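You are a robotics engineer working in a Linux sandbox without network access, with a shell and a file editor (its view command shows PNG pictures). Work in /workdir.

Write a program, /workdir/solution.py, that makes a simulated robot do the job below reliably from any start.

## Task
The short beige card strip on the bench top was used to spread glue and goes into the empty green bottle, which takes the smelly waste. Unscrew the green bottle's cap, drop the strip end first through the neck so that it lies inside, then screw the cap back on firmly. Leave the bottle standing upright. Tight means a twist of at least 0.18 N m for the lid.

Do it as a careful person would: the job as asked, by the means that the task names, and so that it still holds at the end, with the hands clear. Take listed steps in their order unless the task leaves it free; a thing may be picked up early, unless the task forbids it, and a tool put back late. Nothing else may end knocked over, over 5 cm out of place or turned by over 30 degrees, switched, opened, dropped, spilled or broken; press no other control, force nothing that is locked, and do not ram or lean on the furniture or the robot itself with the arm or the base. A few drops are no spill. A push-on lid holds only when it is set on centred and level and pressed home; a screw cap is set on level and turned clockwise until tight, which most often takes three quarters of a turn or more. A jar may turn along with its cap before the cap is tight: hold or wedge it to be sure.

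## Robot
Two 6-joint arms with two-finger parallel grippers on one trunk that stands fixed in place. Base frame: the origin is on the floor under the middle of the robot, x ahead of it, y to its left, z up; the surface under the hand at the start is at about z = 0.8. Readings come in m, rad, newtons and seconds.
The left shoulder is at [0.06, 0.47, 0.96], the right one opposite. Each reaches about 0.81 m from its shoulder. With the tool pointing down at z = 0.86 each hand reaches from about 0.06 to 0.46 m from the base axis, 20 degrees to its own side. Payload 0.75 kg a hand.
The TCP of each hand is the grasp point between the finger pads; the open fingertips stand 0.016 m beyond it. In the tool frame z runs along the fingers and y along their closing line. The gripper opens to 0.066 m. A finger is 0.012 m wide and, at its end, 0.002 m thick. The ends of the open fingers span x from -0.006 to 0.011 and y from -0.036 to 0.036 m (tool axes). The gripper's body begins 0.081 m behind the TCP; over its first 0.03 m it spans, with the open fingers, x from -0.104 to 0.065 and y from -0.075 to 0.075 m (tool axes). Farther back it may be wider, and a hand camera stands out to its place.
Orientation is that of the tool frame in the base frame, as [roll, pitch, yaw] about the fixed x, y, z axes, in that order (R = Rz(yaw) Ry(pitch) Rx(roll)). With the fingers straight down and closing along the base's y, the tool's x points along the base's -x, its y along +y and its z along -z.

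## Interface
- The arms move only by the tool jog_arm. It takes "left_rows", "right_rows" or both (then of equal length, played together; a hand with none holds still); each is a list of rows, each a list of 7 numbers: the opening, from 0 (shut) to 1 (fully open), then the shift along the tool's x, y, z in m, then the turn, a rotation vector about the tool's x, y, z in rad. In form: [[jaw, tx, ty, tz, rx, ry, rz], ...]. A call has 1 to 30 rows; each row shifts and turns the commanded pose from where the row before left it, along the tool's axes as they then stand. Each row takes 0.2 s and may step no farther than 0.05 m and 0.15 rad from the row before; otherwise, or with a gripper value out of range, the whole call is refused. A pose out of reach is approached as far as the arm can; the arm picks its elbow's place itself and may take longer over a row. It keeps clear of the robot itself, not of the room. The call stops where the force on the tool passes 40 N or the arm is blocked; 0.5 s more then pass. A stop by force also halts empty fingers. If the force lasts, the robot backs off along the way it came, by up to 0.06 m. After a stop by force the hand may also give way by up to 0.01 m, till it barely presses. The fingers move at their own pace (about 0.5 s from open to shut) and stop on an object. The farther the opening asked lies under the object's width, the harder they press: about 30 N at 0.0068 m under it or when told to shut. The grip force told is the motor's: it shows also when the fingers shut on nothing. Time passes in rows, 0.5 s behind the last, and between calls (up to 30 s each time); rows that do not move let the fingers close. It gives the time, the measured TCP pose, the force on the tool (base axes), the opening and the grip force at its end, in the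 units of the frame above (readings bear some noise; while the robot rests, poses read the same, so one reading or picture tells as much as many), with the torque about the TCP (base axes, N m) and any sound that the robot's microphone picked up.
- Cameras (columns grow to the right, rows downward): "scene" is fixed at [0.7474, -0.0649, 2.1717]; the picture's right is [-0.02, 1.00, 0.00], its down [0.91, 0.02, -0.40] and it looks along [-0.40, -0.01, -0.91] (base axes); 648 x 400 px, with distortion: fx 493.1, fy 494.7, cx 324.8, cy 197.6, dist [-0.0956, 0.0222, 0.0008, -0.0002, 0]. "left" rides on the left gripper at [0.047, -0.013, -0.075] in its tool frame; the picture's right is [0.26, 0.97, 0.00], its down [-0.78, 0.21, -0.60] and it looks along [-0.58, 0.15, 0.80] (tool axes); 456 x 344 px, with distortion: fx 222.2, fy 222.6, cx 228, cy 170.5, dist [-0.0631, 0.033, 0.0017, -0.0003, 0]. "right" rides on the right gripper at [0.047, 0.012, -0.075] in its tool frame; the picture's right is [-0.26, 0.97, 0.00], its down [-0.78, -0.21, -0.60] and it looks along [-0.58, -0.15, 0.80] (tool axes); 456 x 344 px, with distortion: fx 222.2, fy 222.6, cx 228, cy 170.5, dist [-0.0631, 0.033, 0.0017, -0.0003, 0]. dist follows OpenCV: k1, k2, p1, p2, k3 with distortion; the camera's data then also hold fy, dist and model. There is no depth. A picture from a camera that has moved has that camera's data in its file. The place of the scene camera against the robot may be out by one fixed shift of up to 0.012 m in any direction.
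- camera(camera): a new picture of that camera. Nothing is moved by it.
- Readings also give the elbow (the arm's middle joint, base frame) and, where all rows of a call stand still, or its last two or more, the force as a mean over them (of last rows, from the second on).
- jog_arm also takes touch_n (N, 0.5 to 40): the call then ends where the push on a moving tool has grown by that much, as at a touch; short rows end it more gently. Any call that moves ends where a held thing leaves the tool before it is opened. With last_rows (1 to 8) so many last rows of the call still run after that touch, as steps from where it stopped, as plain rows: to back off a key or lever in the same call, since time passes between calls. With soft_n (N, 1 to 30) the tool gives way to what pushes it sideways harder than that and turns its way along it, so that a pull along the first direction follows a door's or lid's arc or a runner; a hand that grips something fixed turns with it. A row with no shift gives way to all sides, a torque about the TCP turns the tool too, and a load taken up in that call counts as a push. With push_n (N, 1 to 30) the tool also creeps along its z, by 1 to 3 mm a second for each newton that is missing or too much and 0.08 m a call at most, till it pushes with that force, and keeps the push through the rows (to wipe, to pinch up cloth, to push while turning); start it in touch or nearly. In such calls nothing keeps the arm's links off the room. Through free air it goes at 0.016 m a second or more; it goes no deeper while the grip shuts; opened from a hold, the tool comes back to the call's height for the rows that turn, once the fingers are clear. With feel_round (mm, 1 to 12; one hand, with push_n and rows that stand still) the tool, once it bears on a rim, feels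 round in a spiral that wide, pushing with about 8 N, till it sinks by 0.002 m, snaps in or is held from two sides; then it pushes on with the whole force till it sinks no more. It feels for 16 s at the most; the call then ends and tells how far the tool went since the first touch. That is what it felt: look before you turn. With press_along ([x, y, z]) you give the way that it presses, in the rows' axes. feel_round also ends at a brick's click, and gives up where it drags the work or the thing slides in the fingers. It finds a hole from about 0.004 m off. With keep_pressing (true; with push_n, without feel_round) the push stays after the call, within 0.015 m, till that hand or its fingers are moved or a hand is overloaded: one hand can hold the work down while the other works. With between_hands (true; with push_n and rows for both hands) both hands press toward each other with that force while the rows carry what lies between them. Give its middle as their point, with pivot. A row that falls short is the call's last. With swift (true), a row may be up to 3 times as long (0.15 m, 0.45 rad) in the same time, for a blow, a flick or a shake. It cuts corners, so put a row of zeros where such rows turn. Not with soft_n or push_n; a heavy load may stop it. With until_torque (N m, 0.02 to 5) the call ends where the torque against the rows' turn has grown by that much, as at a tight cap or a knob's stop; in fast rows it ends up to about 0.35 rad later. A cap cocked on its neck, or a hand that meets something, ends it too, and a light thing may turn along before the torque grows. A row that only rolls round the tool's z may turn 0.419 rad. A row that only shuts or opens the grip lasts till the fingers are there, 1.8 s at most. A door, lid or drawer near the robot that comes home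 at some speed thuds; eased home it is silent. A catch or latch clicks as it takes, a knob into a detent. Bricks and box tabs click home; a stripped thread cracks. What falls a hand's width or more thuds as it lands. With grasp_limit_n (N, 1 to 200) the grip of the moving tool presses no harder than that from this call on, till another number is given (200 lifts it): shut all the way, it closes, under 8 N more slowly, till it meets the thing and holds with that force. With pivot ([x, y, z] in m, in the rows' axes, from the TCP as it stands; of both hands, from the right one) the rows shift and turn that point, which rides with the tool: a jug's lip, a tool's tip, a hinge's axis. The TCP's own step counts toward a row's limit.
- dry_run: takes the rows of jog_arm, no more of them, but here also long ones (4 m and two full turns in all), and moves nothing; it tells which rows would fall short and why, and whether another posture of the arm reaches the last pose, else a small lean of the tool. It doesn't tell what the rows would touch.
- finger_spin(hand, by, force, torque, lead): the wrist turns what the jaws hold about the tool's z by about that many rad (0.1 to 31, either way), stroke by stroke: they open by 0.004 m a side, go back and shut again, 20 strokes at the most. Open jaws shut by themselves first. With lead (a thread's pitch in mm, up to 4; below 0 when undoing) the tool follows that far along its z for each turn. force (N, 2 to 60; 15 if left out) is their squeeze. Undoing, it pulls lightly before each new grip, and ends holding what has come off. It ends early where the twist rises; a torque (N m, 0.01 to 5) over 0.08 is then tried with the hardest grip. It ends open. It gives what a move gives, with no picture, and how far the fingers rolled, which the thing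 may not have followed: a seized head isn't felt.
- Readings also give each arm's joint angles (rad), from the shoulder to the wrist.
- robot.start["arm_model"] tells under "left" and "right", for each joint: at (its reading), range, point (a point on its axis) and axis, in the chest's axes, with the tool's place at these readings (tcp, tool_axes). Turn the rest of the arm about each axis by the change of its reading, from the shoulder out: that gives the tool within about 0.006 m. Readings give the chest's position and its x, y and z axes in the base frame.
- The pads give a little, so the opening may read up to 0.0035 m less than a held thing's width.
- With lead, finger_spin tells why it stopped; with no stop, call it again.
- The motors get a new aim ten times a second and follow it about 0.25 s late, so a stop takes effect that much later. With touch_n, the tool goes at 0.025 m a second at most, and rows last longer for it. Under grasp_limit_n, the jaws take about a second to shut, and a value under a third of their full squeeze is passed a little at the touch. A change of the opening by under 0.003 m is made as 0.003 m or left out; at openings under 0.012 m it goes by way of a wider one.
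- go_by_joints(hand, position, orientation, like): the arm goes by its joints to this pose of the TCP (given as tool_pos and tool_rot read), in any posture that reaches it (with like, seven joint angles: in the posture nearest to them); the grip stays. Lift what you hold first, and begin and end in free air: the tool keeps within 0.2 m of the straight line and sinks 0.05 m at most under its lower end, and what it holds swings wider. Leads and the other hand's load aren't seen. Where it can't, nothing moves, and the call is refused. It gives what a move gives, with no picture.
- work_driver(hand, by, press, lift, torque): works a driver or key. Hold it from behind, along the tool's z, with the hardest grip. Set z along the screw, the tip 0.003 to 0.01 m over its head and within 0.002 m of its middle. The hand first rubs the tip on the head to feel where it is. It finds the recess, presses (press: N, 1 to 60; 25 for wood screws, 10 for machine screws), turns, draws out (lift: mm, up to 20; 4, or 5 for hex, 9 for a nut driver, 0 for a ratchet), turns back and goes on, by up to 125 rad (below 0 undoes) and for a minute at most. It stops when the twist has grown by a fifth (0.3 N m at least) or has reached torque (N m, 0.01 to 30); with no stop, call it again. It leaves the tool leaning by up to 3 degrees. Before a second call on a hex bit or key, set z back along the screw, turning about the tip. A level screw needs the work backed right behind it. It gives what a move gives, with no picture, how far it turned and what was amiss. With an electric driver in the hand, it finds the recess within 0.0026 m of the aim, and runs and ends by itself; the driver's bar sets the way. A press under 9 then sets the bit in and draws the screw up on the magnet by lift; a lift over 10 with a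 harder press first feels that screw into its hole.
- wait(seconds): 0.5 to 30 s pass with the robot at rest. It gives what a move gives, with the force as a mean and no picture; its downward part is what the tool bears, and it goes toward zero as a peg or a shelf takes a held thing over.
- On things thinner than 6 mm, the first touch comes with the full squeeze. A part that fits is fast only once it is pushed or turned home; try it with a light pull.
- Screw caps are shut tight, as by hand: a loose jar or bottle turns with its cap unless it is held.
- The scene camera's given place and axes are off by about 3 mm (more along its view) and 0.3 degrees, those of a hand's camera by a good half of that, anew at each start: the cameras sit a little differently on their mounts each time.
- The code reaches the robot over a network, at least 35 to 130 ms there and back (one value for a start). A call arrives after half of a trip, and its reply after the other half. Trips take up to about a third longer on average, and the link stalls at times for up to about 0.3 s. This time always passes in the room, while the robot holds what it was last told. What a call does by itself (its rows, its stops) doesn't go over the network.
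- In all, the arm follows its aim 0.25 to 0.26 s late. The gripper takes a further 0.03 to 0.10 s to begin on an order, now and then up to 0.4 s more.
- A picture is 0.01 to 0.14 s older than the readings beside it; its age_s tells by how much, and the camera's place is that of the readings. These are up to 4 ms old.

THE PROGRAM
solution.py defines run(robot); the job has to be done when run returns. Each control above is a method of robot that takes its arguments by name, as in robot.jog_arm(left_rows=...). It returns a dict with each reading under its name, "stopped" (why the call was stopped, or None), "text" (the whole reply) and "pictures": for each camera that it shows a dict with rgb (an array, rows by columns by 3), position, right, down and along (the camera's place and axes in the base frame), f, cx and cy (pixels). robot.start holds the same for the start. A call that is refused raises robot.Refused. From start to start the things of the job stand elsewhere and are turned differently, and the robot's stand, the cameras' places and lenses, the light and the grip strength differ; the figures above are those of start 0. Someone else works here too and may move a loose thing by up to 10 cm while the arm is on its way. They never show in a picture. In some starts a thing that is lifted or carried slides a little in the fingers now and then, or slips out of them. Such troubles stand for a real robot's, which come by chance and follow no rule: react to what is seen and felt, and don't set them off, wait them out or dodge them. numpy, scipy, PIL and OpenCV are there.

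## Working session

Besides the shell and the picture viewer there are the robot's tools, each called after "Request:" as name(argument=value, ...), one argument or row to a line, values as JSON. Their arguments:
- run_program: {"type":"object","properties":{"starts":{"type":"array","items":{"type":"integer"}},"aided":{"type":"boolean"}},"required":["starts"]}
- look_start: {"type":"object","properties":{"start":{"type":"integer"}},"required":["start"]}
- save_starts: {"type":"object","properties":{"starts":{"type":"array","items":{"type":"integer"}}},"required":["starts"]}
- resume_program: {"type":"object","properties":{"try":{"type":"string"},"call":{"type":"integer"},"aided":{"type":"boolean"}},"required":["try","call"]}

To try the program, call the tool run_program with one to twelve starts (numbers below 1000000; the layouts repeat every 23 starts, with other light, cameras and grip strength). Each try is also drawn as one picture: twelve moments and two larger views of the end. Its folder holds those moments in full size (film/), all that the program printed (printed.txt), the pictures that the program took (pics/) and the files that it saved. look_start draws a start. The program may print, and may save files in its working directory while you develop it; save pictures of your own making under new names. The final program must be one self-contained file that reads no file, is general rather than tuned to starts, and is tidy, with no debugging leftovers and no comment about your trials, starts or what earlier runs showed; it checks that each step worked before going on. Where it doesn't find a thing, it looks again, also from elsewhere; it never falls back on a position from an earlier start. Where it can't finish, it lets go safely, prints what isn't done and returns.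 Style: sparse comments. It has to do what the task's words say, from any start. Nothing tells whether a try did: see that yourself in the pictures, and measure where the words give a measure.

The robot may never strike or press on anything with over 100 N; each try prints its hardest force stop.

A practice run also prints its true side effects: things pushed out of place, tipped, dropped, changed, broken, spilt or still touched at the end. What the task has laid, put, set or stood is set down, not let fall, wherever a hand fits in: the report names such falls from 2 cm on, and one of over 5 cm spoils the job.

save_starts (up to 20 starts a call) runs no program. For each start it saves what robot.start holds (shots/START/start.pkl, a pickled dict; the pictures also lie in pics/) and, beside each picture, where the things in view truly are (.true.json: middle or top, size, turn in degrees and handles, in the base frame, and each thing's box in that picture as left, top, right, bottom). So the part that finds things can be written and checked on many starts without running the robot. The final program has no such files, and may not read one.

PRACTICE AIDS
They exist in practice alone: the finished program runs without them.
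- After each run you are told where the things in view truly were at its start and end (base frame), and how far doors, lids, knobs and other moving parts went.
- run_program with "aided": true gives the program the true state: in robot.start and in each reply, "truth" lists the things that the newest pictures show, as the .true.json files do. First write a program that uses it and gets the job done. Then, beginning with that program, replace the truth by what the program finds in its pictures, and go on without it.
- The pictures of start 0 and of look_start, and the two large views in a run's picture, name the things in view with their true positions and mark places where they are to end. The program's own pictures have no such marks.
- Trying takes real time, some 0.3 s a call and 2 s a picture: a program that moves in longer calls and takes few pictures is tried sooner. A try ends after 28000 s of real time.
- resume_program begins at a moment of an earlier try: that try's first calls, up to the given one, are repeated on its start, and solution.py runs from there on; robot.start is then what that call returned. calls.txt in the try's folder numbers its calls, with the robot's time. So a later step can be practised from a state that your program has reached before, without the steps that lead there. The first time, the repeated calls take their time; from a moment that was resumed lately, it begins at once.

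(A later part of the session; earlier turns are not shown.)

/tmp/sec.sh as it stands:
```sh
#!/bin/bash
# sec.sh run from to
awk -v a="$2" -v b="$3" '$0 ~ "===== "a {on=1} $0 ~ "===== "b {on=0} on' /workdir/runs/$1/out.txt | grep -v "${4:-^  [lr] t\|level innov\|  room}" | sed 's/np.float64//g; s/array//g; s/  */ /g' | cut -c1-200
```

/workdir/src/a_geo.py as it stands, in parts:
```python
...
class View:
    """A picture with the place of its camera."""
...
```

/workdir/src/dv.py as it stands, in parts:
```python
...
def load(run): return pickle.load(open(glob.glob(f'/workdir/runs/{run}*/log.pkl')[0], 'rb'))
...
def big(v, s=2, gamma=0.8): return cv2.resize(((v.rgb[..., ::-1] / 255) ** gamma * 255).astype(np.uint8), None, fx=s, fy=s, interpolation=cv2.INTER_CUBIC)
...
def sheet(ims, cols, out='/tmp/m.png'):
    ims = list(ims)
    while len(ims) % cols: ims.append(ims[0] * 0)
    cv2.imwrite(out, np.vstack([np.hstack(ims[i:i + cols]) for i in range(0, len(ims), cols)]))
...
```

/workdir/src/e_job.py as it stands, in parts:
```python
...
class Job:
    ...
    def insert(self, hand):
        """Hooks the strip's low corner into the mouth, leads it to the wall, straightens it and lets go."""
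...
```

Request:
run_program(
  starts=[6,44,27,23,24,25,28,37,40,41,45,31],
  aided=true,
)

```text
start 6: the program ran to its end; ended at 224 s after 118 calls; force stops 0; side effects: thinner bottle tipped; thinner bottle was pushed out of place; picture: runs/033_start6/film.png
truly, at the start (base frame, m): thinner bottle middle [0.302, 0.038, 0.901], turned 172.0 degrees; card strip middle [0.447, -0.084, 0.801], turned -80.0 degrees; lid middle [0.302, 0.038, 0.998], turned 172.0 degrees; lasting margin middle [0.521, -0.202, 0.901], its own corners [[0.59, -0.163, 0.887], [0.472, -0.178, 0.915], [0.472, -0.231, 0.916], [0.59, -0.23, 0.887]], 49% lying open; lasting margin middle [0.521, -0.348, 0.9], its own corners [[0.59, -0.32, 0.887], [0.472, -0.319, 0.914], [0.472, -0.372, 0.914], [0.59, -0.387, 0.887]], 44% lying open
truly, at the end (base frame, m): thinner bottle middle [0.453, -0.299, 0.867], turned -167.0 degrees; card strip middle [0.447, -0.084, 0.801], turned -80.0 degrees; lasting margin middle [0.521, -0.348, 0.9], its own corners [[0.59, -0.32, 0.887], [0.472, -0.319, 0.914], [0.472, -0.372, 0.914], [0.59, -0.387, 0.887]], 44% lying open; bench stove knob middle [0.5, 0.358, 0.858], turned to 0.0 degrees (shut 0.0, open 150.0); lid middle [0.53, -0.254, 0.906], turned -167.0 degrees; lasting margin middle [0.521, -0.203, 0.9], its own corners [[0.591, -0.166, 0.889], [0.472, -0.181, 0.916], [0.472, -0.232, 0.914], [0.59, -0.233, 0.885]], 69% lying open; shoe on its last middle [0.59, -0.349, 0.853], turned 180.0 degrees; pincer handle middle [0.58, -0.485, 0.809], turned to 10.0 degrees (shut 0.0, open 42.0); pincers middle [0.578, -0.506, 0.809], turned 9.0 degrees
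truly, parts that move: bench stove knob turns from 0 (shut) to 150 (open) degrees: 0 at the start, 0 to 0 on the way, 0 at the end; pincer handle turns from 0 (shut) to 42 (open) degrees: 10 at the start, 10 to 10 on the way, 10 at the end
Setback in unscrew: the bottle is not where it was
 SOUND heard: thud
 Setback in unscrew: the bottle is not where it was
 Setback in unscrew: the bottle is not where it was
 Setback in unscrew: the bottle is not where it was
 Setback in unscrew: the bottle is not where it was
 Setback in unscrew: the bottle is not where it was
 Setback in unscrew: the bottle is not where it was
 Setback in unscrew: the bottle is not where it was
 Setback in put_back: the bottle is not where it was
 Setback in put_back: the bottle is not where it was
 Setback in put_back: the bottle is not where it was
 Setback in put_back: the bottle is not where it was
 Setback in put_back: the bottle is not where it was

start 44: the program ran to its end; ended at 336 s after 171 calls; force stops 0; side effects: thinner bottle was pushed out of place; shank strip is still touched; picture: runs/033_start44/film.png
truly, at the start (base frame, m): thinner bottle middle [0.453, 0.206, 0.901], turned 93.0 degrees; card strip middle [0.459, 0.11, 0.801], turned 124.0 degrees; lid middle [0.453, 0.206, 0.998], turned 93.0 degrees; lasting margin middle [0.571, -0.298, 0.9], its own corners [[0.64, -0.27, 0.887], [0.522, -0.269, 0.914], [0.522, -0.322, 0.914], [0.64, -0.337, 0.887]], 44% lying open; bench stove knob middle [0.55, 0.408, 0.858], turned to 0.0 degrees (shut 0.0, open 150.0)
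truly, at the end (base frame, m): thinner bottle middle [0.295, 0.079, 0.901], turned 92.0 degrees; card strip middle [0.33, 0.476, 0.868], turned -179.0 degrees; lid middle [0.367, 0.337, 0.808], turned -47.0 degrees; bench stove knob middle [0.55, 0.408, 0.858], turned to 0.0 degrees (shut 0.0, open 150.0); lasting margin middle [0.571, -0.298, 0.9], its own corners [[0.64, -0.27, 0.887], [0.522, -0.269, 0.914], [0.522, -0.322, 0.914], [0.64, -0.337, 0.887]], 44% lying open; bench gas stove middle [0.734, 0.39, 0.867], turned -90.0 degrees
truly, parts that move: bench stove knob turns from 0 (shut) to 150 (open) degrees: 0 at the start, 0 to 0 on the way, 0 at the end
Setback in drop_strip: the strip sits badly in the fingers
 Setback in drop_strip: the left hand cannot go straight to [0.316 0.478 0.83 ]
 Setback in drop_strip: the left hand cannot go straight to [0.316 0.478 0.83 ]
 Setback in drop_strip: the left hand cannot go straight to [0.316 0.478 0.83 ]
 Setback in drop_strip: the left hand cannot go straight to [0.316 0.478 0.83 ]
 Setback in drop_strip: the left hand cannot go straight to [0.316 0.478 0.83 ]
 Setback in drop_strip: the left hand cannot go straight to [0.316 0.478 0.83 ]
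 Setback in drop_strip: the left hand cannot go straight to [0.316 0.478 0.83 ]
 Setback in screw_on: the left hand cannot go straight to [0.316 0.478 0.83 ]
 Setback in screw_on: the left hand cannot go straight to [0.316 0.478 0.83 ]
 Setback in screw_on: the left hand cannot go straight to [0.316 0.478 0.83 ]
 Setback in screw_on: the left hand cannot go straight to [0.316 0.478 0.83 ]
 Setback in screw_on: the left hand cannot go straight to [0.316 0.478 0.83 ]
 Setback in screw_on: the left hand cannot go straight to [0.316 0.478 0.83 ]

start 27: the program ran to its end; ended at 267 s after 145 calls; force stops 0; side effects: none; picture: runs/033_start27/film.png
truly, at the start (base frame, m): thinner bottle middle [0.25, 0.159, 0.901], turned 11.0 degrees; card strip middle [0.381, 0.07, 0.801], turned -86.0 degrees; lid middle [0.25, 0.159, 0.998], turned 11.0 degrees; lasting margin middle [0.521, -0.348, 0.9], its own corners [[0.59, -0.32, 0.887], [0.472, -0.319, 0.914], [0.472, -0.372, 0.914], [0.59, -0.387, 0.887]], 44% lying open; bench stove knob middle [0.5, 0.358, 0.858], turned to 0.0 degrees (shut 0.0, open 150.0); lasting margin middle [0.521, -0.202, 0.901], its own corners [[0.59, -0.163, 0.887], [0.472, -0.178, 0.915], [0.472, -0.231, 0.916], [0.59, -0.23, 0.887]], 49% lying open; shoe on its last middle [0.59, -0.349, 0.853], turned 180.0 degrees; pincer handle middle [0.58, -0.485, 0.809], turned to 10.0 degrees (shut 0.0, open 42.0)
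truly, at the end (base frame, m): thinner bottle middle [0.258, 0.161, 0.901], turned 8.0 degrees; lid middle [0.258, 0.161, 0.999], turned 41.0 degrees; lasting margin middle [0.521, -0.348, 0.9], its own corners [[0.59, -0.32, 0.887], [0.472, -0.319, 0.914], [0.472, -0.372, 0.914], [0.59, -0.387, 0.887]], 44% lying open; bench stove knob middle [0.5, 0.358, 0.858], turned to 0.0 degrees (shut 0.0, open 150.0); lasting margin middle [0.521, -0.202, 0.901], its own corners [[0.59, -0.163, 0.887], [0.472, -0.178, 0.915], [0.472, -0.231, 0.916], [0.59, -0.23, 0.887]], 49% lying open; shoe on its last middle [0.59, -0.349, 0.853], turned 180.0 degrees; pincer handle middle [0.58, -0.485, 0.809], turned to 10.0 degrees (shut 0.0, open 42.0); pincers middle [0.578, -0.506, 0.809], turned 9.0 degrees
truly, parts that move: bench stove knob turns from 0 (shut) to 150 (open) degrees: 0 at the start, 0 to 0 on the way, 0 at the end; pincer handle turns from 0 (shut) to 42 (open) degrees: 10 at the start, 10 to 10 on the way, 10 at the end
SOUND heard: thud
 TURNED 241.0 [ 0.19  0.15 -0.4 ] [0.34 0.06 0.29] tle [0.258, 0.161, 0.901] 8 0 lid [0.259, 0.161, 0.999] 41 0
 Done: the strip is in the bottle and the cap is on tight.

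start 23: the program ran to its end; ended at 305 s after 168 calls; force stops 0; side effects: none; picture: runs/033_start23/film.png
truly, at the start (base frame, m): thinner bottle middle [0.35, 0.147, 0.901], turned -172.0 degrees; card strip middle [0.423, 0.043, 0.801], turned 174.0 degrees; lid middle [0.35, 0.147, 0.998], turned -173.0 degrees; lasting margin middle [0.521, -0.348, 0.9], its own corners [[0.59, -0.32, 0.887], [0.472, -0.319, 0.914], [0.472, -0.372, 0.914], [0.59, -0.387, 0.887]], 44% lying open; bench stove knob middle [0.5, 0.358, 0.858], turned to 0.0 degrees (shut 0.0, open 150.0); lasting margin middle [0.521, -0.202, 0.901], its own corners [[0.59, -0.163, 0.887], [0.472, -0.178, 0.915], [0.472, -0.231, 0.916], [0.59, -0.23, 0.887]], 49% lying open; shoe on its last middle [0.59, -0.349, 0.853], turned 180.0 degrees; pincer handle middle [0.58, -0.485, 0.809], turned to 10.0 degrees (shut 0.0, open 42.0)
truly, at the end (base frame, m): thinner bottle middle [0.352, 0.148, 0.901], turned -167.0 degrees; lid middle [0.352, 0.148, 0.998], turned -144.0 degrees; lasting margin middle [0.521, -0.348, 0.9], its own corners [[0.59, -0.32, 0.887], [0.472, -0.319, 0.914], [0.472, -0.372, 0.914], [0.59, -0.387, 0.887]], 44% lying open; bench stove knob middle [0.5, 0.358, 0.858], turned to 0.0 degrees (shut 0.0, open 150.0); lasting margin middle [0.521, -0.202, 0.901], its own corners [[0.59, -0.163, 0.887], [0.472, -0.178, 0.915], [0.472, -0.231, 0.916], [0.59, -0.23, 0.887]], 49% lying open; shoe on its last middle [0.59, -0.349, 0.853], turned 180.0 degrees; pincer handle middle [0.58, -0.485, 0.809], turned to 10.0 degrees (shut 0.0, open 42.0)
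truly, parts that move: bench stove knob turns from 0 (shut) to 150 (open) degrees: 0 at the start, 0 to 0 on the way, 0 at the end; pincer handle turns from 0 (shut) to 42 (open) degrees: 10 at the start, 10 to 10 on the way, 10 at the end
SOUND heard: thud
 TURNED 242.0 [-0.13 -0.19 -0.44] [0.42 0.05 0.26] tle [0.272, 0.172, 0.902] -162 1 lid [0.273, 0.173, 0.999] -138 1
 Done: the strip is in the bottle and the cap is on tight.

start 24: the program ran to its end; ended at 385 s after 205 calls; force stops 0; side effects: none; picture: runs/033_start24/film.png
truly, at the start (base frame, m): thinner bottle middle [0.467, 0.112, 0.901], turned -170.0 degrees; card strip middle [0.48, -0.053, 0.801], turned 123.0 degrees; lid middle [0.467, 0.112, 0.998], turned -170.0 degrees; lasting margin middle [0.571, -0.348, 0.9], its own corners [[0.64, -0.32, 0.887], [0.522, -0.319, 0.914], [0.522, -0.372, 0.914], [0.64, -0.387, 0.887]], 44% lying open
truly, at the end (base frame, m): thinner bottle middle [0.471, 0.104, 0.901], turned -171.0 degrees; lasting margin middle [0.571, -0.348, 0.9], its own corners [[0.64, -0.32, 0.887], [0.522, -0.319, 0.914], [0.522, -0.372, 0.914], [0.64, -0.387, 0.887]], 44% lying open; bench stove knob middle [0.55, 0.358, 0.858], turned to 0.0 degrees (shut 0.0, open 150.0); lid middle [0.471, 0.104, 0.999], turned -143.0 degrees
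truly, parts that move: bench stove knob turns from 0 (shut) to 150 (open) degrees: 0 at the start, 0 to 0 on the way, 0 at the end; pincer handle turns from 0 (shut) to 42 (open) degrees: 10 at the start, 10 to 10 on the way, 10 at the end
Setback in drop_strip: the strip sits badly in the fingers
 SOUND heard: thud
 Setback in drop_strip: stopped in row 14 (right hand): the held thing left the tool; the commanded pose is now the measured one
 SOUND heard: thud
 TURNED 239.0 [-0.3  -0.25 -0.37] [ 0.48 -0.02  0.25] tle [0.319, 0.151, 0.902] -158 0 lid [0.319, 0.151, 0.999] -130 0
 Done: the strip is in the bottle and the cap is on tight.

start 25: the program ran to its end; ended at 453 s after 193 calls; force stops 0; side effects: thinner bottle tipped; thinner bottle was pushed out of place; picture: runs/033_start25/film.png
truly, at the start (base frame, m): thinner bottle middle [0.389, 0.198, 0.901], turned -46.0 degrees; card strip middle [0.425, 0.103, 0.801], turned 63.0 degrees; lid middle [0.389, 0.198, 0.998], turned -46.0 degrees; lasting margin middle [0.571, -0.298, 0.9], its own corners [[0.64, -0.27, 0.887], [0.522, -0.269, 0.914], [0.522, -0.322, 0.914], [0.64, -0.337, 0.887]], 44% lying open; bench stove knob middle [0.55, 0.408, 0.858], turned to 0.0 degrees (shut 0.0, open 150.0)
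truly, at the end (base frame, m): thinner bottle middle [0.391, 0.226, 0.83], turned -41.0 degrees; card strip middle [0.352, 0.191, 0.801], turned 127.0 degrees; lid middle [0.362, 0.356, 0.808], turned 172.0 degrees; bench stove knob middle [0.55, 0.408, 0.858], turned to 0.0 degrees (shut 0.0, open 150.0); lasting margin middle [0.571, -0.298, 0.9], its own corners [[0.64, -0.27, 0.887], [0.522, -0.269, 0.914], [0.522, -0.322, 0.914], [0.64, -0.337, 0.887]], 44% lying open
truly, parts that move: bench stove knob turns from 0 (shut) to 150 (open) degrees: 0 at the start, 0 to 0 on the way, 0 at the end; pincer handle turns from 0 (shut) to 42 (open) degrees: 10 at the start, 10 to 10 on the way, 10 at the end
SOUND heard: thud
 Setback in drop_strip: stopped in row 4 (right hand): the held thing left the tool; the commanded pose is now the measured one
 Setback in drop_strip: the card strip is not in sight
 Setback in screw_on: the bottle is not where it was
 Setback in screw_on: the bottle is not where it was
 Setback in screw_on: the bottle is not where it was
 Setback in screw_on: the bottle is not where it was
 Setback in screw_on: the bottle is not where it was
 Setback in screw_on: the bottle is not where it was
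 Setback in screw_on: the bottle is not where it was
 Setback in screw_on: the bottle is not where it was
 Setback in put_back: the bottle is not where it was
 Setback in put_back: the bottle is not where it was
 Setback in put_back: the bottle is not where it was

start 28: the program ran to its end; ended at 494 s after 261 calls; force stops 0; side effects: none; picture: runs/033_start28/film.png
truly, at the start (base frame, m): thinner bottle middle [0.388, 0.281, 0.901], turned -70.0 degrees; card strip middle [0.359, 0.108, 0.801], turned 101.0 degrees; lid middle [0.388, 0.281, 0.998], turned -70.0 degrees; lasting margin middle [0.571, -0.348, 0.9], its own corners [[0.64, -0.32, 0.887], [0.522, -0.319, 0.914], [0.522, -0.372, 0.914], [0.64, -0.387, 0.887]], 44% lying open; bench stove knob middle [0.55, 0.358, 0.858], turned to 0.0 degrees (shut 0.0, open 150.0)
truly, at the end (base frame, m): thinner bottle middle [0.389, 0.283, 0.901], turned -68.0 degrees; lid middle [0.389, 0.283, 0.999], turned -32.0 degrees; lasting margin middle [0.571, -0.348, 0.9], its own corners [[0.64, -0.32, 0.887], [0.522, -0.319, 0.914], [0.522, -0.372, 0.914], [0.64, -0.387, 0.887]], 44% lying open; bench stove knob middle [0.55, 0.358, 0.858], turned to 0.0 degrees (shut 0.0, open 150.0); lasting margin middle [0.571, -0.202, 0.901], its own corners [[0.64, -0.163, 0.887], [0.522, -0.178, 0.915], [0.522, -0.231, 0.916], [0.64, -0.23, 0.887]], 49% lying open
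truly, parts that move: bench stove knob turns from 0 (shut) to 150 (open) degrees: 0 at the start, 0 to 0 on the way, 0 at the end; pincer handle turns from 0 (shut) to 42 (open) degrees: 10 at the start, 10 to 10 on the way, 10 at the end
SOUND heard: thud
 Setback in drop_strip: stopped in row 6 (right hand): the held thing left the tool; the commanded pose is now the measured one
 SOUND heard: thud
 Setback in drop_strip: stopped in row 4 (right hand): the held thing left the tool; the commanded pose is now the measured one
 SOUND heard: thud
 TURNED 244.0 [ 0.01 -0.24 -0.46] [0.23 0.09 0.28] tle [0.296, 0.165, 0.902] -68 0 lid [0.297, 0.165, 0.999] -32 0
 Done: the strip is in the bottle and the cap is on tight.

start 37: the program ran to its end; ended at 317 s after 166 calls; force stops 0; side effects: none; picture: runs/033_start37/film.png
truly, at the start (base frame, m): thinner bottle middle [0.464, 0.057, 0.901], turned 140.0 degrees; card strip middle [0.453, -0.122, 0.801], turned -49.0 degrees; lid middle [0.464, 0.057, 0.998], turned 140.0 degrees; lasting margin middle [0.571, -0.202, 0.901], its own corners [[0.64, -0.163, 0.887], [0.522, -0.178, 0.915], [0.522, -0.231, 0.916], [0.64, -0.23, 0.887]], 49% lying open
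truly, at the end (base frame, m): thinner bottle middle [0.469, 0.056, 0.901], turned 139.0 degrees; lasting margin middle [0.571, -0.348, 0.9], its own corners [[0.64, -0.32, 0.887], [0.522, -0.319, 0.914], [0.522, -0.372, 0.914], [0.64, -0.387, 0.887]], 44% lying open; bench stove knob middle [0.55, 0.358, 0.858], turned to 0.0 degrees (shut 0.0, open 150.0); lasting margin middle [0.571, -0.202, 0.901], its own corners [[0.64, -0.163, 0.887], [0.522, -0.178, 0.915], [0.522, -0.231, 0.916], [0.64, -0.23, 0.887]], 49% lying open
truly, parts that move: bench stove knob turns from 0 (shut) to 150 (open) degrees: 0 at the start, 0 to 0 on the way, 0 at the end; pincer handle turns from 0 (shut) to 42 (open) degrees: 10 at the start, 10 to 10 on the way, 10 at the end
SOUND heard: thud
 TURNED 240.0 [-0.34 -0.25 -0.43] [-0.01  0.17  0.33] tle [0.358, 0.133, 0.902] 151 0 lid [0.358, 0.134, 0.999] 178 0
 Done: the strip is in the bottle and the cap is on tight.

start 40: the program ran to its end; ended at 490 s after 272 calls; force stops 1, the hardest at 40 N; side effects: none; picture: runs/033_start40/film.png
truly, at the start (base frame, m): thinner bottle middle [0.402, 0.26, 0.901], turned -12.0 degrees; card strip middle [0.436, 0.084, 0.801], turned 111.0 degrees; lid middle [0.402, 0.26, 0.998], turned -12.0 degrees; lasting margin middle [0.571, -0.348, 0.9], its own corners [[0.64, -0.32, 0.887], [0.522, -0.319, 0.914], [0.522, -0.372, 0.914], [0.64, -0.387, 0.887]], 44% lying open
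truly, at the end (base frame, m): thinner bottle middle [0.417, 0.267, 0.901], turned -12.0 degrees; lid middle [0.417, 0.267, 0.999], turned 20.0 degrees; lasting margin middle [0.571, -0.348, 0.9], its own corners [[0.64, -0.32, 0.887], [0.522, -0.319, 0.914], [0.522, -0.372, 0.914], [0.64, -0.387, 0.887]], 44% lying open; bench stove knob middle [0.55, 0.358, 0.858], turned to 0.0 degrees (shut 0.0, open 150.0)
truly, parts that move: bench stove knob turns from 0 (shut) to 150 (open) degrees: 0 at the start, 0 to 0 on the way, 0 at the end
Setback in drop_strip: stopped in row 3 (right hand): the force on the tool passed its limit at 40 N (the readings are from after the stop); the commanded pose is now the measured one
 SOUND heard: thud
 TURNED 243.0 [-0.32 -0.09 -0.36] [-0.27  0.19  0.24] tle [0.305, 0.145, 0.902] -15 0 lid [0.305, 0.144, 0.999] 18 0
 Done: the strip is in the bottle and the cap is on tight.

start 41: the program ran to its end; ended at 304 s after 160 calls; force stops 0; side effects: none; picture: runs/033_start41/film.png
truly, at the start (base frame, m): thinner bottle middle [0.39, 0.116, 0.901], turned -130.0 degrees; card strip middle [0.492, -0.026, 0.801], turned -97.0 degrees; lid middle [0.39, 0.116, 0.998], turned -130.0 degrees; lasting margin middle [0.571, -0.348, 0.9], its own corners [[0.64, -0.32, 0.887], [0.522, -0.319, 0.914], [0.522, -0.372, 0.914], [0.64, -0.387, 0.887]], 44% lying open
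truly, at the end (base frame, m): thinner bottle middle [0.391, 0.12, 0.901], turned -128.0 degrees; lasting margin middle [0.571, -0.348, 0.9], its own corners [[0.64, -0.32, 0.887], [0.522, -0.319, 0.914], [0.522, -0.372, 0.914], [0.64, -0.387, 0.887]], 44% lying open; lid middle [0.391, 0.12, 0.999], turned -101.0 degrees; bench stove knob middle [0.55, 0.358, 0.858], turned to 0.0 degrees (shut 0.0, open 150.0); lasting margin middle [0.571, -0.202, 0.901], its own corners [[0.64, -0.163, 0.887], [0.522, -0.178, 0.915], [0.522, -0.231, 0.916], [0.64, -0.23, 0.887]], 49% lying open
truly, parts that move: bench stove knob turns from 0 (shut) to 150 (open) degrees: 0 at the start, 0 to 0 on the way, 0 at the end; pincer handle turns from 0 (shut) to 42 (open) degrees: 10 at the start, 10 to 10 on the way, 10 at the end
Setback in drop_strip: the strip is not where it was
 SOUND heard: thud
 TURNED 240.0 [-0.11 -0.41 -0.43] [-0.38  0.3   0.25] tle [0.391, 0.121, 0.902] -128 0 lid [0.391, 0.122, 0.999] -101 1
 Done: the strip is in the bottle and the cap is on tight.

start 45: the program ran to its end; ended at 391 s after 213 calls; force stops 0; side effects: none; picture: runs/033_start45/film.png
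truly, at the start (base frame, m): thinner bottle middle [0.468, 0.12, 0.901], turned -60.0 degrees; card strip middle [0.37, 0.045, 0.801], turned 90.0 degrees; lid middle [0.468, 0.12, 0.998], turned -60.0 degrees; lasting margin middle [0.571, -0.348, 0.9], its own corners [[0.64, -0.32, 0.887], [0.522, -0.319, 0.914], [0.522, -0.372, 0.914], [0.64, -0.387, 0.887]], 44% lying open
truly, at the end (base frame, m): thinner bottle middle [0.467, 0.122, 0.901], turned -61.0 degrees; lasting margin middle [0.571, -0.348, 0.9], its own corners [[0.64, -0.32, 0.887], [0.522, -0.319, 0.914], [0.522, -0.372, 0.914], [0.64, -0.387, 0.887]], 44% lying open; lid middle [0.467, 0.122, 0.998], turned -48.0 degrees; bench stove knob middle [0.55, 0.358, 0.858], turned to 0.0 degrees (shut 0.0, open 150.0)
truly, parts that move: bench stove knob turns from 0 (shut) to 150 (open) degrees: 0 at the start, 0 to 0 on the way, 0 at the end; pincer handle turns from 0 (shut) to 42 (open) degrees: 10 at the start, 10 to 10 on the way, 10 at the end
SOUND heard: thud
 Setback in drop_strip: stopped in row 6 (right hand): the held thing left the tool; the commanded pose is now the measured one
 SOUND heard: thud
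 TURNED 243.0 [-0.08  0.1  -0.31] [-0.31  0.22  0.18] tle [0.293, 0.14, 0.903] -48 1 lid [0.294, 0.141, 1.0] -34 1
 Done: the strip is in the bottle and the cap is on tight.

start 31: the program ran to its end; ended at 407 s after 219 calls; force stops 0; side effects: none; picture: runs/033_start31/film.png
truly, at the start (base frame, m): thinner bottle middle [0.353, 0.153, 0.901], turned 138.0 degrees; card strip middle [0.47, 0.105, 0.801], turned 108.0 degrees; lid middle [0.353, 0.153, 0.998], turned 138.0 degrees; lasting margin middle [0.571, -0.348, 0.9], its own corners [[0.64, -0.32, 0.887], [0.522, -0.319, 0.914], [0.522, -0.372, 0.914], [0.64, -0.387, 0.887]], 44% lying open; bench stove knob middle [0.55, 0.358, 0.858], turned to 0.0 degrees (shut 0.0, open 150.0)
truly, at the end (base frame, m): thinner bottle middle [0.353, 0.15, 0.901], turned 134.0 degrees; lid middle [0.353, 0.15, 0.998], turned 162.0 degrees; lasting margin middle [0.571, -0.348, 0.9], its own corners [[0.64, -0.32, 0.887], [0.522, -0.319, 0.914], [0.522, -0.372, 0.914], [0.64, -0.387, 0.887]], 44% lying open; bench stove knob middle [0.55, 0.358, 0.858], turned to 0.0 degrees (shut 0.0, open 150.0)
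truly, parts that move: bench stove knob turns from 0 (shut) to 150 (open) degrees: 0 at the start, 0 to 0 on the way, 0 at the end
Setback in drop_strip: the strip is not where it was
 Setback in drop_strip: the strip is not where it was
 SOUND heard: thud
 TURNED 240.0 [-0.27 -0.4  -0.4 ] [-0.01  0.07  0.25] tle [0.297, 0.098, 0.902] 137 1 lid [0.298, 0.1, 0.999] 165 1
 Done: the strip is in the bottle and the cap is on tight.
```

```bash
cd /workdir; /tmp/sec.sh 033_start6 'unscrew 0' 'unscrew 2' 'level innov' | cut -c1-190 | head -70
```

```text
===== unscrew 0
 room [0.03 0.03 0.03 0.03]
 l t4 [0.2672 0.4494 1.1296] err [-2.8 -0.6 -0.4] [ 0.1 -0. -0.1] F [ 9.1 -2. 8.7] gap 0.066 q [-0.1 -0.5 1.8 0. 1.8 -0.1]
 room [0.03 0.03 0.03 0.03]
 r t9 [ 0.2674 -0.4462 1.1299] err [-2.6 3.8 -0.1] [0.2 0.1 0.1] F [9.5 2.2 9.6] gap 0.066 q [ 0.1 -0.5 1.8 0. 1.8 0.1]
 #3 pic scene tle [0.302, 0.038, 0.901] 172 0 rip [0.447, -0.084, 0.801] -80 0 lid [0.302, 0.038, 0.998] 172 0
scene bottle [0.287 0.042 0.8 ] 0.99
 #4 pic scene tle [0.302, 0.038, 0.901] 172 0 rip [0.447, -0.084, 0.801] -80 0 lid [0.302, 0.038, 0.998] 172 0
strip [((0.3), ([ 0.4493, -0.0889, 0.8 ]), 102)]
plan 8.0 ('right', ([ 0.2 , -0.98, -0. ]), (0.6), 0.8) [0.287 0.042 0.8 ] [0.248 0.14 0.8 ]
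 r grip 0.066 0.066 0.0 [ 0.267 -0.4463 1.1296]
 room [0.03 0.03 0.03 0.03]
 r t17 [ 0.194 -0.1821 1.0365] err [ 4.2 -4.7 -3.5] [-0.7 0.1 -0.1] F [ 1.3 -0.3 5.7] gap 0.066 q [ 1.1 -0.2 1.9 -0. 1.4 -0. ]
 #7 pic right tle [0.302, 0.038, 0.901] 172 0 rip [0.447, -0.084, 0.801] -80 0 lid [0.302, 0.038, 0.998] 172 0
bottle [0.2969 0.0245 0.8 ] 1.0 [0.3023 0.0344 0.8014] [0.3029 0.0357 1.0044] [-0.3 0.2 -0. ] [0.92 0.92] 273
 room [0.03 0.03 0.03 0.03]
 r t22 [ 0.2316 -0.1081 1.0011] err [-1.8 1.1 1.1] [0. 0. 0.5] F [0.3 1.2 6.4] gap 0.066 q [ 1.1 -0.1 2. -0. 0.7 -0.1]
 #9 pic right tle [0.302, 0.038, 0.901] 172 0 rip [0.447, -0.084, 0.801] -80 0 lid [0.302, 0.038, 0.998] 172 0
bottle [0.2964 0.0245 0.8 ] 1.0 [0.302 0.0348 0.8018] [0.3028 0.036 1.0048] [-0.3 0.2 0. ] [0.86 0.86] 276
 room [0.03 0.023 0.011 0.03 ]
 r t28 [ 0.2545 -0.0623 0.8948] err [-0.3 1.5 -0.2] [-0.1 0.3 -0.2] F [0.6 4. 7.1] gap 0.066 q [ 1.2 0.4 2.4 0. -1.2 -0.1]
 #11 pic right tle [0.302, 0.038, 0.901] 172 0 rip [0.447, -0.084, 0.801] -80 0 lid [0.302, 0.038, 0.998] 172 0
bottle [0.302 0.0391 0.8 ] 0.93 [0.2997 0.0386 0.8051] [0.3012 0.0397 1.0081] [-0.3 0.4 -0. ] [0.93 0.92] 196
 r t29 [ 0.269 -0.0301 0.8943] err [ 0.6 -1.4 -0.7] [ 0.1 -0.2 -0. ] F [-5.1 -9.2 6.7] gap 0.066 q [ 1.1 0.5 2.3 -0. -1.1 -0.1]
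 r t30 [ 0.2684 -0.0281 0.8941] err [-0. 0.6 -0.9] [-0.1 0. -0. ] F [-0.8 -4.4 -7.1] gap 0.066 q [ 1.2 0.5 2.3 -0. -1.1 -0.1]
 #14 pic right tle [0.302, 0.038, 0.901] 172 0 rip [0.447, -0.084, 0.801] -80 0 lid [0.302, 0.038, 0.998] 172 0
bottle [0.3007 0.0356 0.8 ] 0.9 [0.3 0.0379 0.8054] [0.3015 0.039 1.0084] [-0.3 0.4 -0. ] [0.91 0.91] 191
 r t32 [ 0.2793 -0.0065 0.8958] err [0. 0.3 0.8] [-0.1 -0.1 0.2] F [-6. -9.6 6.2] gap 0.066 q [ 1.1 0.5 2.2 -0. -1. -0.1]
 #16 pic right tle [0.302, 0.038, 0.901] 172 0 rip [0.447, -0.084, 0.801] -80 0 lid [0.302, 0.038, 0.998] 172 0
bottle [0.3002 0.0366 0.8 ] 0.85 [0.2998 0.0379 0.8056] [0.3013 0.0388 1.0086] [-0.3 0.4 0. ] [0.91 0.92] 185
 r t33 [0.2911 0.0123 0.8939] err [ 2.1 -1.6 -1.1] [-0.2 0.4 -0.5] F [ -4.7 -10.2 4.9] gap 0.066 q [ 1.1 0.5 2.1 0. -1. -0.1]
 r t34 [0.2881 0.0146 0.8956] err [-0.9 0.7 0.6] [ 0.1 -0.2 0.4] F [-1.8 -7.3 6.4] gap 0.066 q [ 1.2 0.5 2.1 -0. -1. -0.1]
 #19 pic right tle [0.302, 0.038, 0.901] 172 0 rip [0.447, -0.084, 0.801] -80 0 lid [0.302, 0.038, 0.998] 172 0
bottle [0.3009 0.0367 0.8 ] 0.83 [0.2998 0.0379 0.8061] [0.3015 0.0384 1.009 ] [-0.2 0.5 0. ] [0.9 0.9] 172
 r t36 [0.3006 0.0402 0.8957] err [-1.3 -0.6 0.7] [ 0.1 -0. -0.2] F [ -4.5 -11. 5.6] gap 0.066 q [ 1.2 0.6 2. 0. -0.9 -0.1]
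 r grip 0 0.0544 32.5 [0.3008 0.041 0.8956]
 r t40 [0.3009 0.0411 0.9059] err [ 0.1 0.1 -3.7] [-0.4 0.1 -0.1] F [ 5. 12.2 -11.8] gap 0.0544 q [ 1.2 0.5 2. 0. -0.9 -0.1]
 r t41 [0.3008 0.0404 0.91 ] err [ 0.1 -0.5 0.4] [ 0.2 -0.1 -0.1] F [ 7.1 13.2 -10.1] gap 0.0544 q [ 1.2 0.5 2. 0. -0.9 -0.1]
 r t44 [0.2493 0.1426 0.9142] err [ 1.5 -0.2 4.5] [ 0.3 -0.5 0.2] F [ -3.3 -14.3 6.1] gap 0.0512 q [ 1.3 0.7 1.7 -0. -0.7 -0.1]
 r t46 [0.2497 0.1455 0.9145] err [ 0.4 2.9 15.8] [ 1.8 -0.5 0. ] F [ -2.9 -11.7 13.7] gap 0.0512 q [ 1.3 0.7 1.7 -0. -0.7 -0.1]
 nudge [-0. -0. -0.0025] [0.2499 0.1464 0.9144] [ -4.1 -11.8 14.2]
 nudge [0. 0. 0.012] [0.2501 0.1466 0.9141] [1. 0.1 4. ]
 r grip 0.066 0.066 0.0 [0.2485 0.146 0.9102]
 r grip 0 0.0504 33.3 [0.2483 0.1455 0.9097]
 l grip 0.05 0.0499 0.0 [0.2662 0.4499 1.1296]
 room [0.03 0.03 0.03 0.03]
 l t59 [0.251 0.1413 1.0716] err [ 3. 1.3 -3.4] [ 0.3 1. -0.1] F [-6.6 11.7 -5.1] gap 0.0499 q [-1. 0.1 1.4 -0. 1.6 0. ]
 #32 pic left tle [0.24, 0.12, 0.902] -176 23 rip [0.447, -0.084, 0.801] -80 0 lid [0.224, 0.087, 0.991] -176 23
bottle [0.242 0.1203 0.8 ] 0.99 [0.2456 0.1211 0.7997] [0.2427 0.1224 1.0027] [-0.4 -0.8 0. ] [0.38 0.34] 183
Setback in unscrew: the bottle is not where it was
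===== unscrew 1
 room [0.03 0.03 0.03 0.03]
 l t65 [0.2677 0.4481 1.1302] err [-2.3 -1.9 0.2] [ 0.1 -0.5 0. ] F [ 9.6 -1.6 5.5] gap 0.0499 q [-0.1 -0.5 1.8 0. 1.8 -0.1]
 r grip 0.066 0.066 0.0 [0.2475 0.1453 0.9084]
 r t70 [0.2199 0.0574 0.9036] err [-1.1 -1.9 -4.1] [-0.6 0.6 0.2] F [ 2.1 13.9 -10.2] gap 0.066 q [ 1.3 0.5 2.1 -0. -0.9 -0.1]
 room [0.03 0.03 0.03 0.03]
SOUND heard: thud
 r t75 [ 0.2664 -0.4503 1.1292] err [-3.6 -0.3 -0.8] [ 0.7 -0.3 -0.4] F [ 1.6 1.1 -7.7] gap 0.066 q [ 0.1 -0.5 1.8 -0. 1.8 0.1]
 #37 pic scene tle [0.453, -0.299, 0.867] -167 66 rip [0.447, -0.084, 0.801] -80 0 lid [0.53, -0.254, 0.906] -167 66
scene bottle [ 0.4641 -0.2839 0.8 ] 0.96
 #38 pic scene tle [0.453, -0.299, 0.867] -167 66 rip [0.447, -0.084, 0.801] -80 0 lid [0.53, -0.254, 0.906] -167 66
strip [((0.3), ([ 0.4493, -0.0889, 0.8 ]), 102), ((25.3), ([ 0.4379, -0.3502, 0.8 ]), -158)]
plan 9.5 ('right', ([ 0.2 , -0.98, -0. ]), (0.6), 0.8) [ 0.464 -0.284 0.8 ] [0.248 0.14 0.8 ]
 r grip 0.066 0.066 0.0 [ 0.2664 -0.4503 1.1302]
 room [0.03 0.03 0.03 0.03]
 r t81 [ 0.2456 -0.3871 1.0401] err [-0.5 -2.9 0.1] [ 0. -0.2 0.3] F [9.8 3.5 5.7] gap 0.066 q [ 0.5 -0.6 2.2 -0. 1.4 -0. ]
 #41 pic right tle [0.453, -0.299, 0.867] -167 66 rip [0.447, -0.084, 0.801] -80 0 lid [0.53, -0.254, 0.906] -167 66
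bottle [ 0.3937 -0.3328 0.8 ] 0.83 [ 0.462 -0.3014 0.8021] [ 0.4622 -0.2999 1.0051] [-0.4 0.1 -0. ] [0.22 0.32] 272
Setback in unscrew: the bottle is not where it was
```

View /workdir/runs/033_start6/film.png

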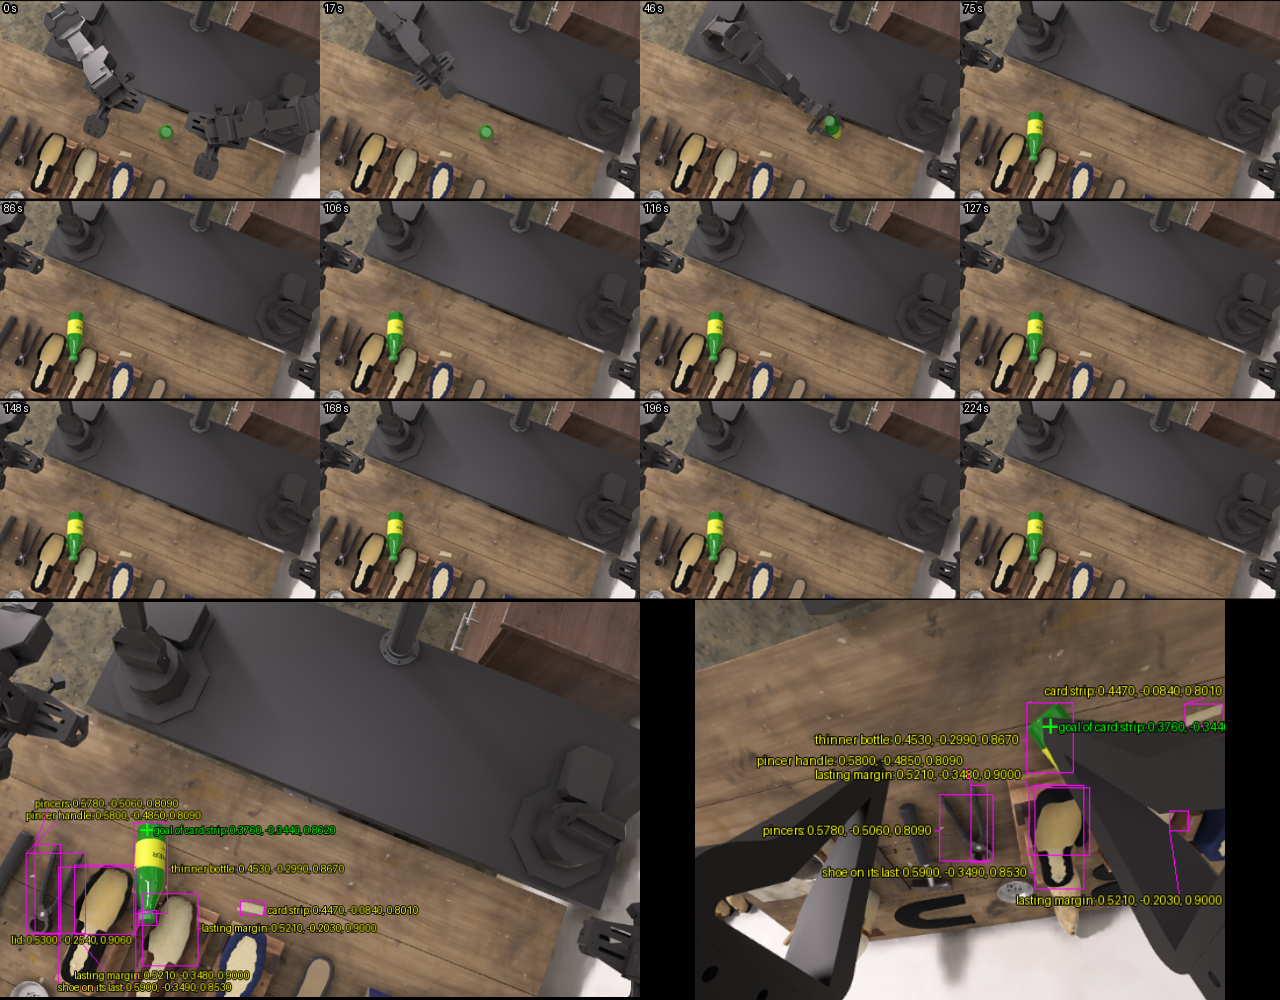

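```bash
cd /workdir; ls runs/033_start6/film; python3 - <<'E'
import sys; sys.path.insert(0,'/workdir/src')
from dv import *
log=load('033_start6')
for i in range(20,33):
    n,k,o=log[i]
    print(i,n,len(k.get('right_rows',[])), o.get('time'), [ (t['name'],t['centre'],t['tilt']) for t in o.get('truth',[]) if 'bottle' in t['name']], o.get('right_finger_gap'), o.get('right_gripper_force'), o.get('right_torque'), list(o.get('pictures',{})))
print(log[25][2]['text'])
f=sorted(glob.glob('/workdir/runs/033_start6/film/*'))[2]
a=cv2.imread(f); print(a.shape)
b=big(View(log[32][2]['pictures']['left']),2)
a=cv2.resize(a[a.shape[0]//3:a.shape[0]*9//10, a.shape[1]*2//5:a.shape[1]*4//5],(912,688),interpolation=cv2.INTER_CUBIC)
sheet([a,b],2)
E
```

```text
00_0s.png
01_17s.png
02_46s.png
03_75s.png
04_86s.png
05_106s.png
06_116s.png
07_127s.png
08_148s.png
09_168s.png
10_196s.png
11_224s.png
20 jog_arm 6 36.5 [('thinner bottle', [0.302, 0.038, 0.901], 0)] 0.066 0.1 [0.36, -0.16, -0.03] []
21 jog_arm 4 38.1 [('thinner bottle', [0.3, 0.039, 0.902], 0)] 0.0544 32.5 [0.33, -0.09, -0.08] []
22 jog_arm 6 39.9 [('thinner bottle', [0.301, 0.04, 0.912], 1)] 0.0544 33.2 [0.33, -0.19, 0.03] []
23 jog_arm 3 41.1 [('thinner bottle', [0.3, 0.039, 0.916], 0)] 0.0544 32.5 [-0.37, 0.16, 0.04] []
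24 jog_arm 14 44.5 [('thinner bottle', [0.244, 0.124, 0.903], 16)] 0.0512 32.5 [-0.03, -0.03, -0.03] []
25 jog_arm 6 46.4 [('thinner bottle', [0.245, 0.127, 0.903], 17)] 0.0512 33.4 [-0.79, 0.12, 0.03] []
26 jog_arm 3 47.6 [('thinner bottle', [0.245, 0.128, 0.903], 17)] 0.0512 33.0 [-0.7, 0.21, -0.08] []
27 jog_arm 7 49.6 [('thinner bottle', [0.245, 0.128, 0.903], 17)] 0.0512 33.2 [0.28, -0.2, 0.07] []
28 jog_arm 4 51.2 [('thinner bottle', [0.24, 0.12, 0.902], 23)] 0.066 0.0 [0.11, -0.1, 0.04] []
29 jog_arm 4 52.8 [('thinner bottle', [0.241, 0.12, 0.902], 23)] 0.0504 33.3 [-0.41, 0.05, 0.02] []
30 jog_arm 0 54.4 [('thinner bottle', [0.241, 0.12, 0.902], 23)] 0.0504 33.0 [-0.44, 0.05, 0.09] []
31 jog_arm 0 58.7 [('thinner bottle', [0.24, 0.12, 0.902], 23)] 0.0504 32.9 [-0.38, 0.0, 0.12] []
32 camera 0 None [('thinner bottle', [0.24, 0.12, 0.902], 23)] None None None ['left']
time: 46.4
left_tool_pos: [0.2658, 0.45, 1.1296]
left_tool_rot: [-3.141, 0.007, -3.142]
left_wrist_force: [2.1, -0.7, 0.4]
left_mean force: [2.44, -0.73, 0.66]
left_torque: [0.01, 0.03, 0.03]
left_finger_gap: 0.066
left_gripper_force: 0.1
left_joint angles: [0.098, -0.478, 0.0, 1.794, 0.0, 1.819, 0.098]
left_elbow: [-0.025, 0.478, 1.2541]
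right_tool_pos: [0.2393, 0.1542, 0.9166]
right_tool_rot: [-2.41, 1.454, -1.108]
right_wrist_force: [-2.9, -11.7, 13.7]
right_mean force: [-3.13, -12.99, 13.97]
right_torque: [-0.79, 0.12, 0.03]
right_finger_gap: 0.0512
right_gripper_force: 33.4
right_joint angles: [1.288, 0.71, 0.0, 1.656, -0.016, -0.709, -0.068]
right_elbow: [0.127, -0.2389, 1.149]
right joints allow a turn about the tool's z of: [3.142, -2.094]
chest position: [-0.0, -0.0001, 0.9601]
chest axes: [[1.0, 0.0, 0.0001], [0.0, 1.0, 0.0001], [-0.0001, -0.0001, 1.0]]
(400, 640, 3)
```

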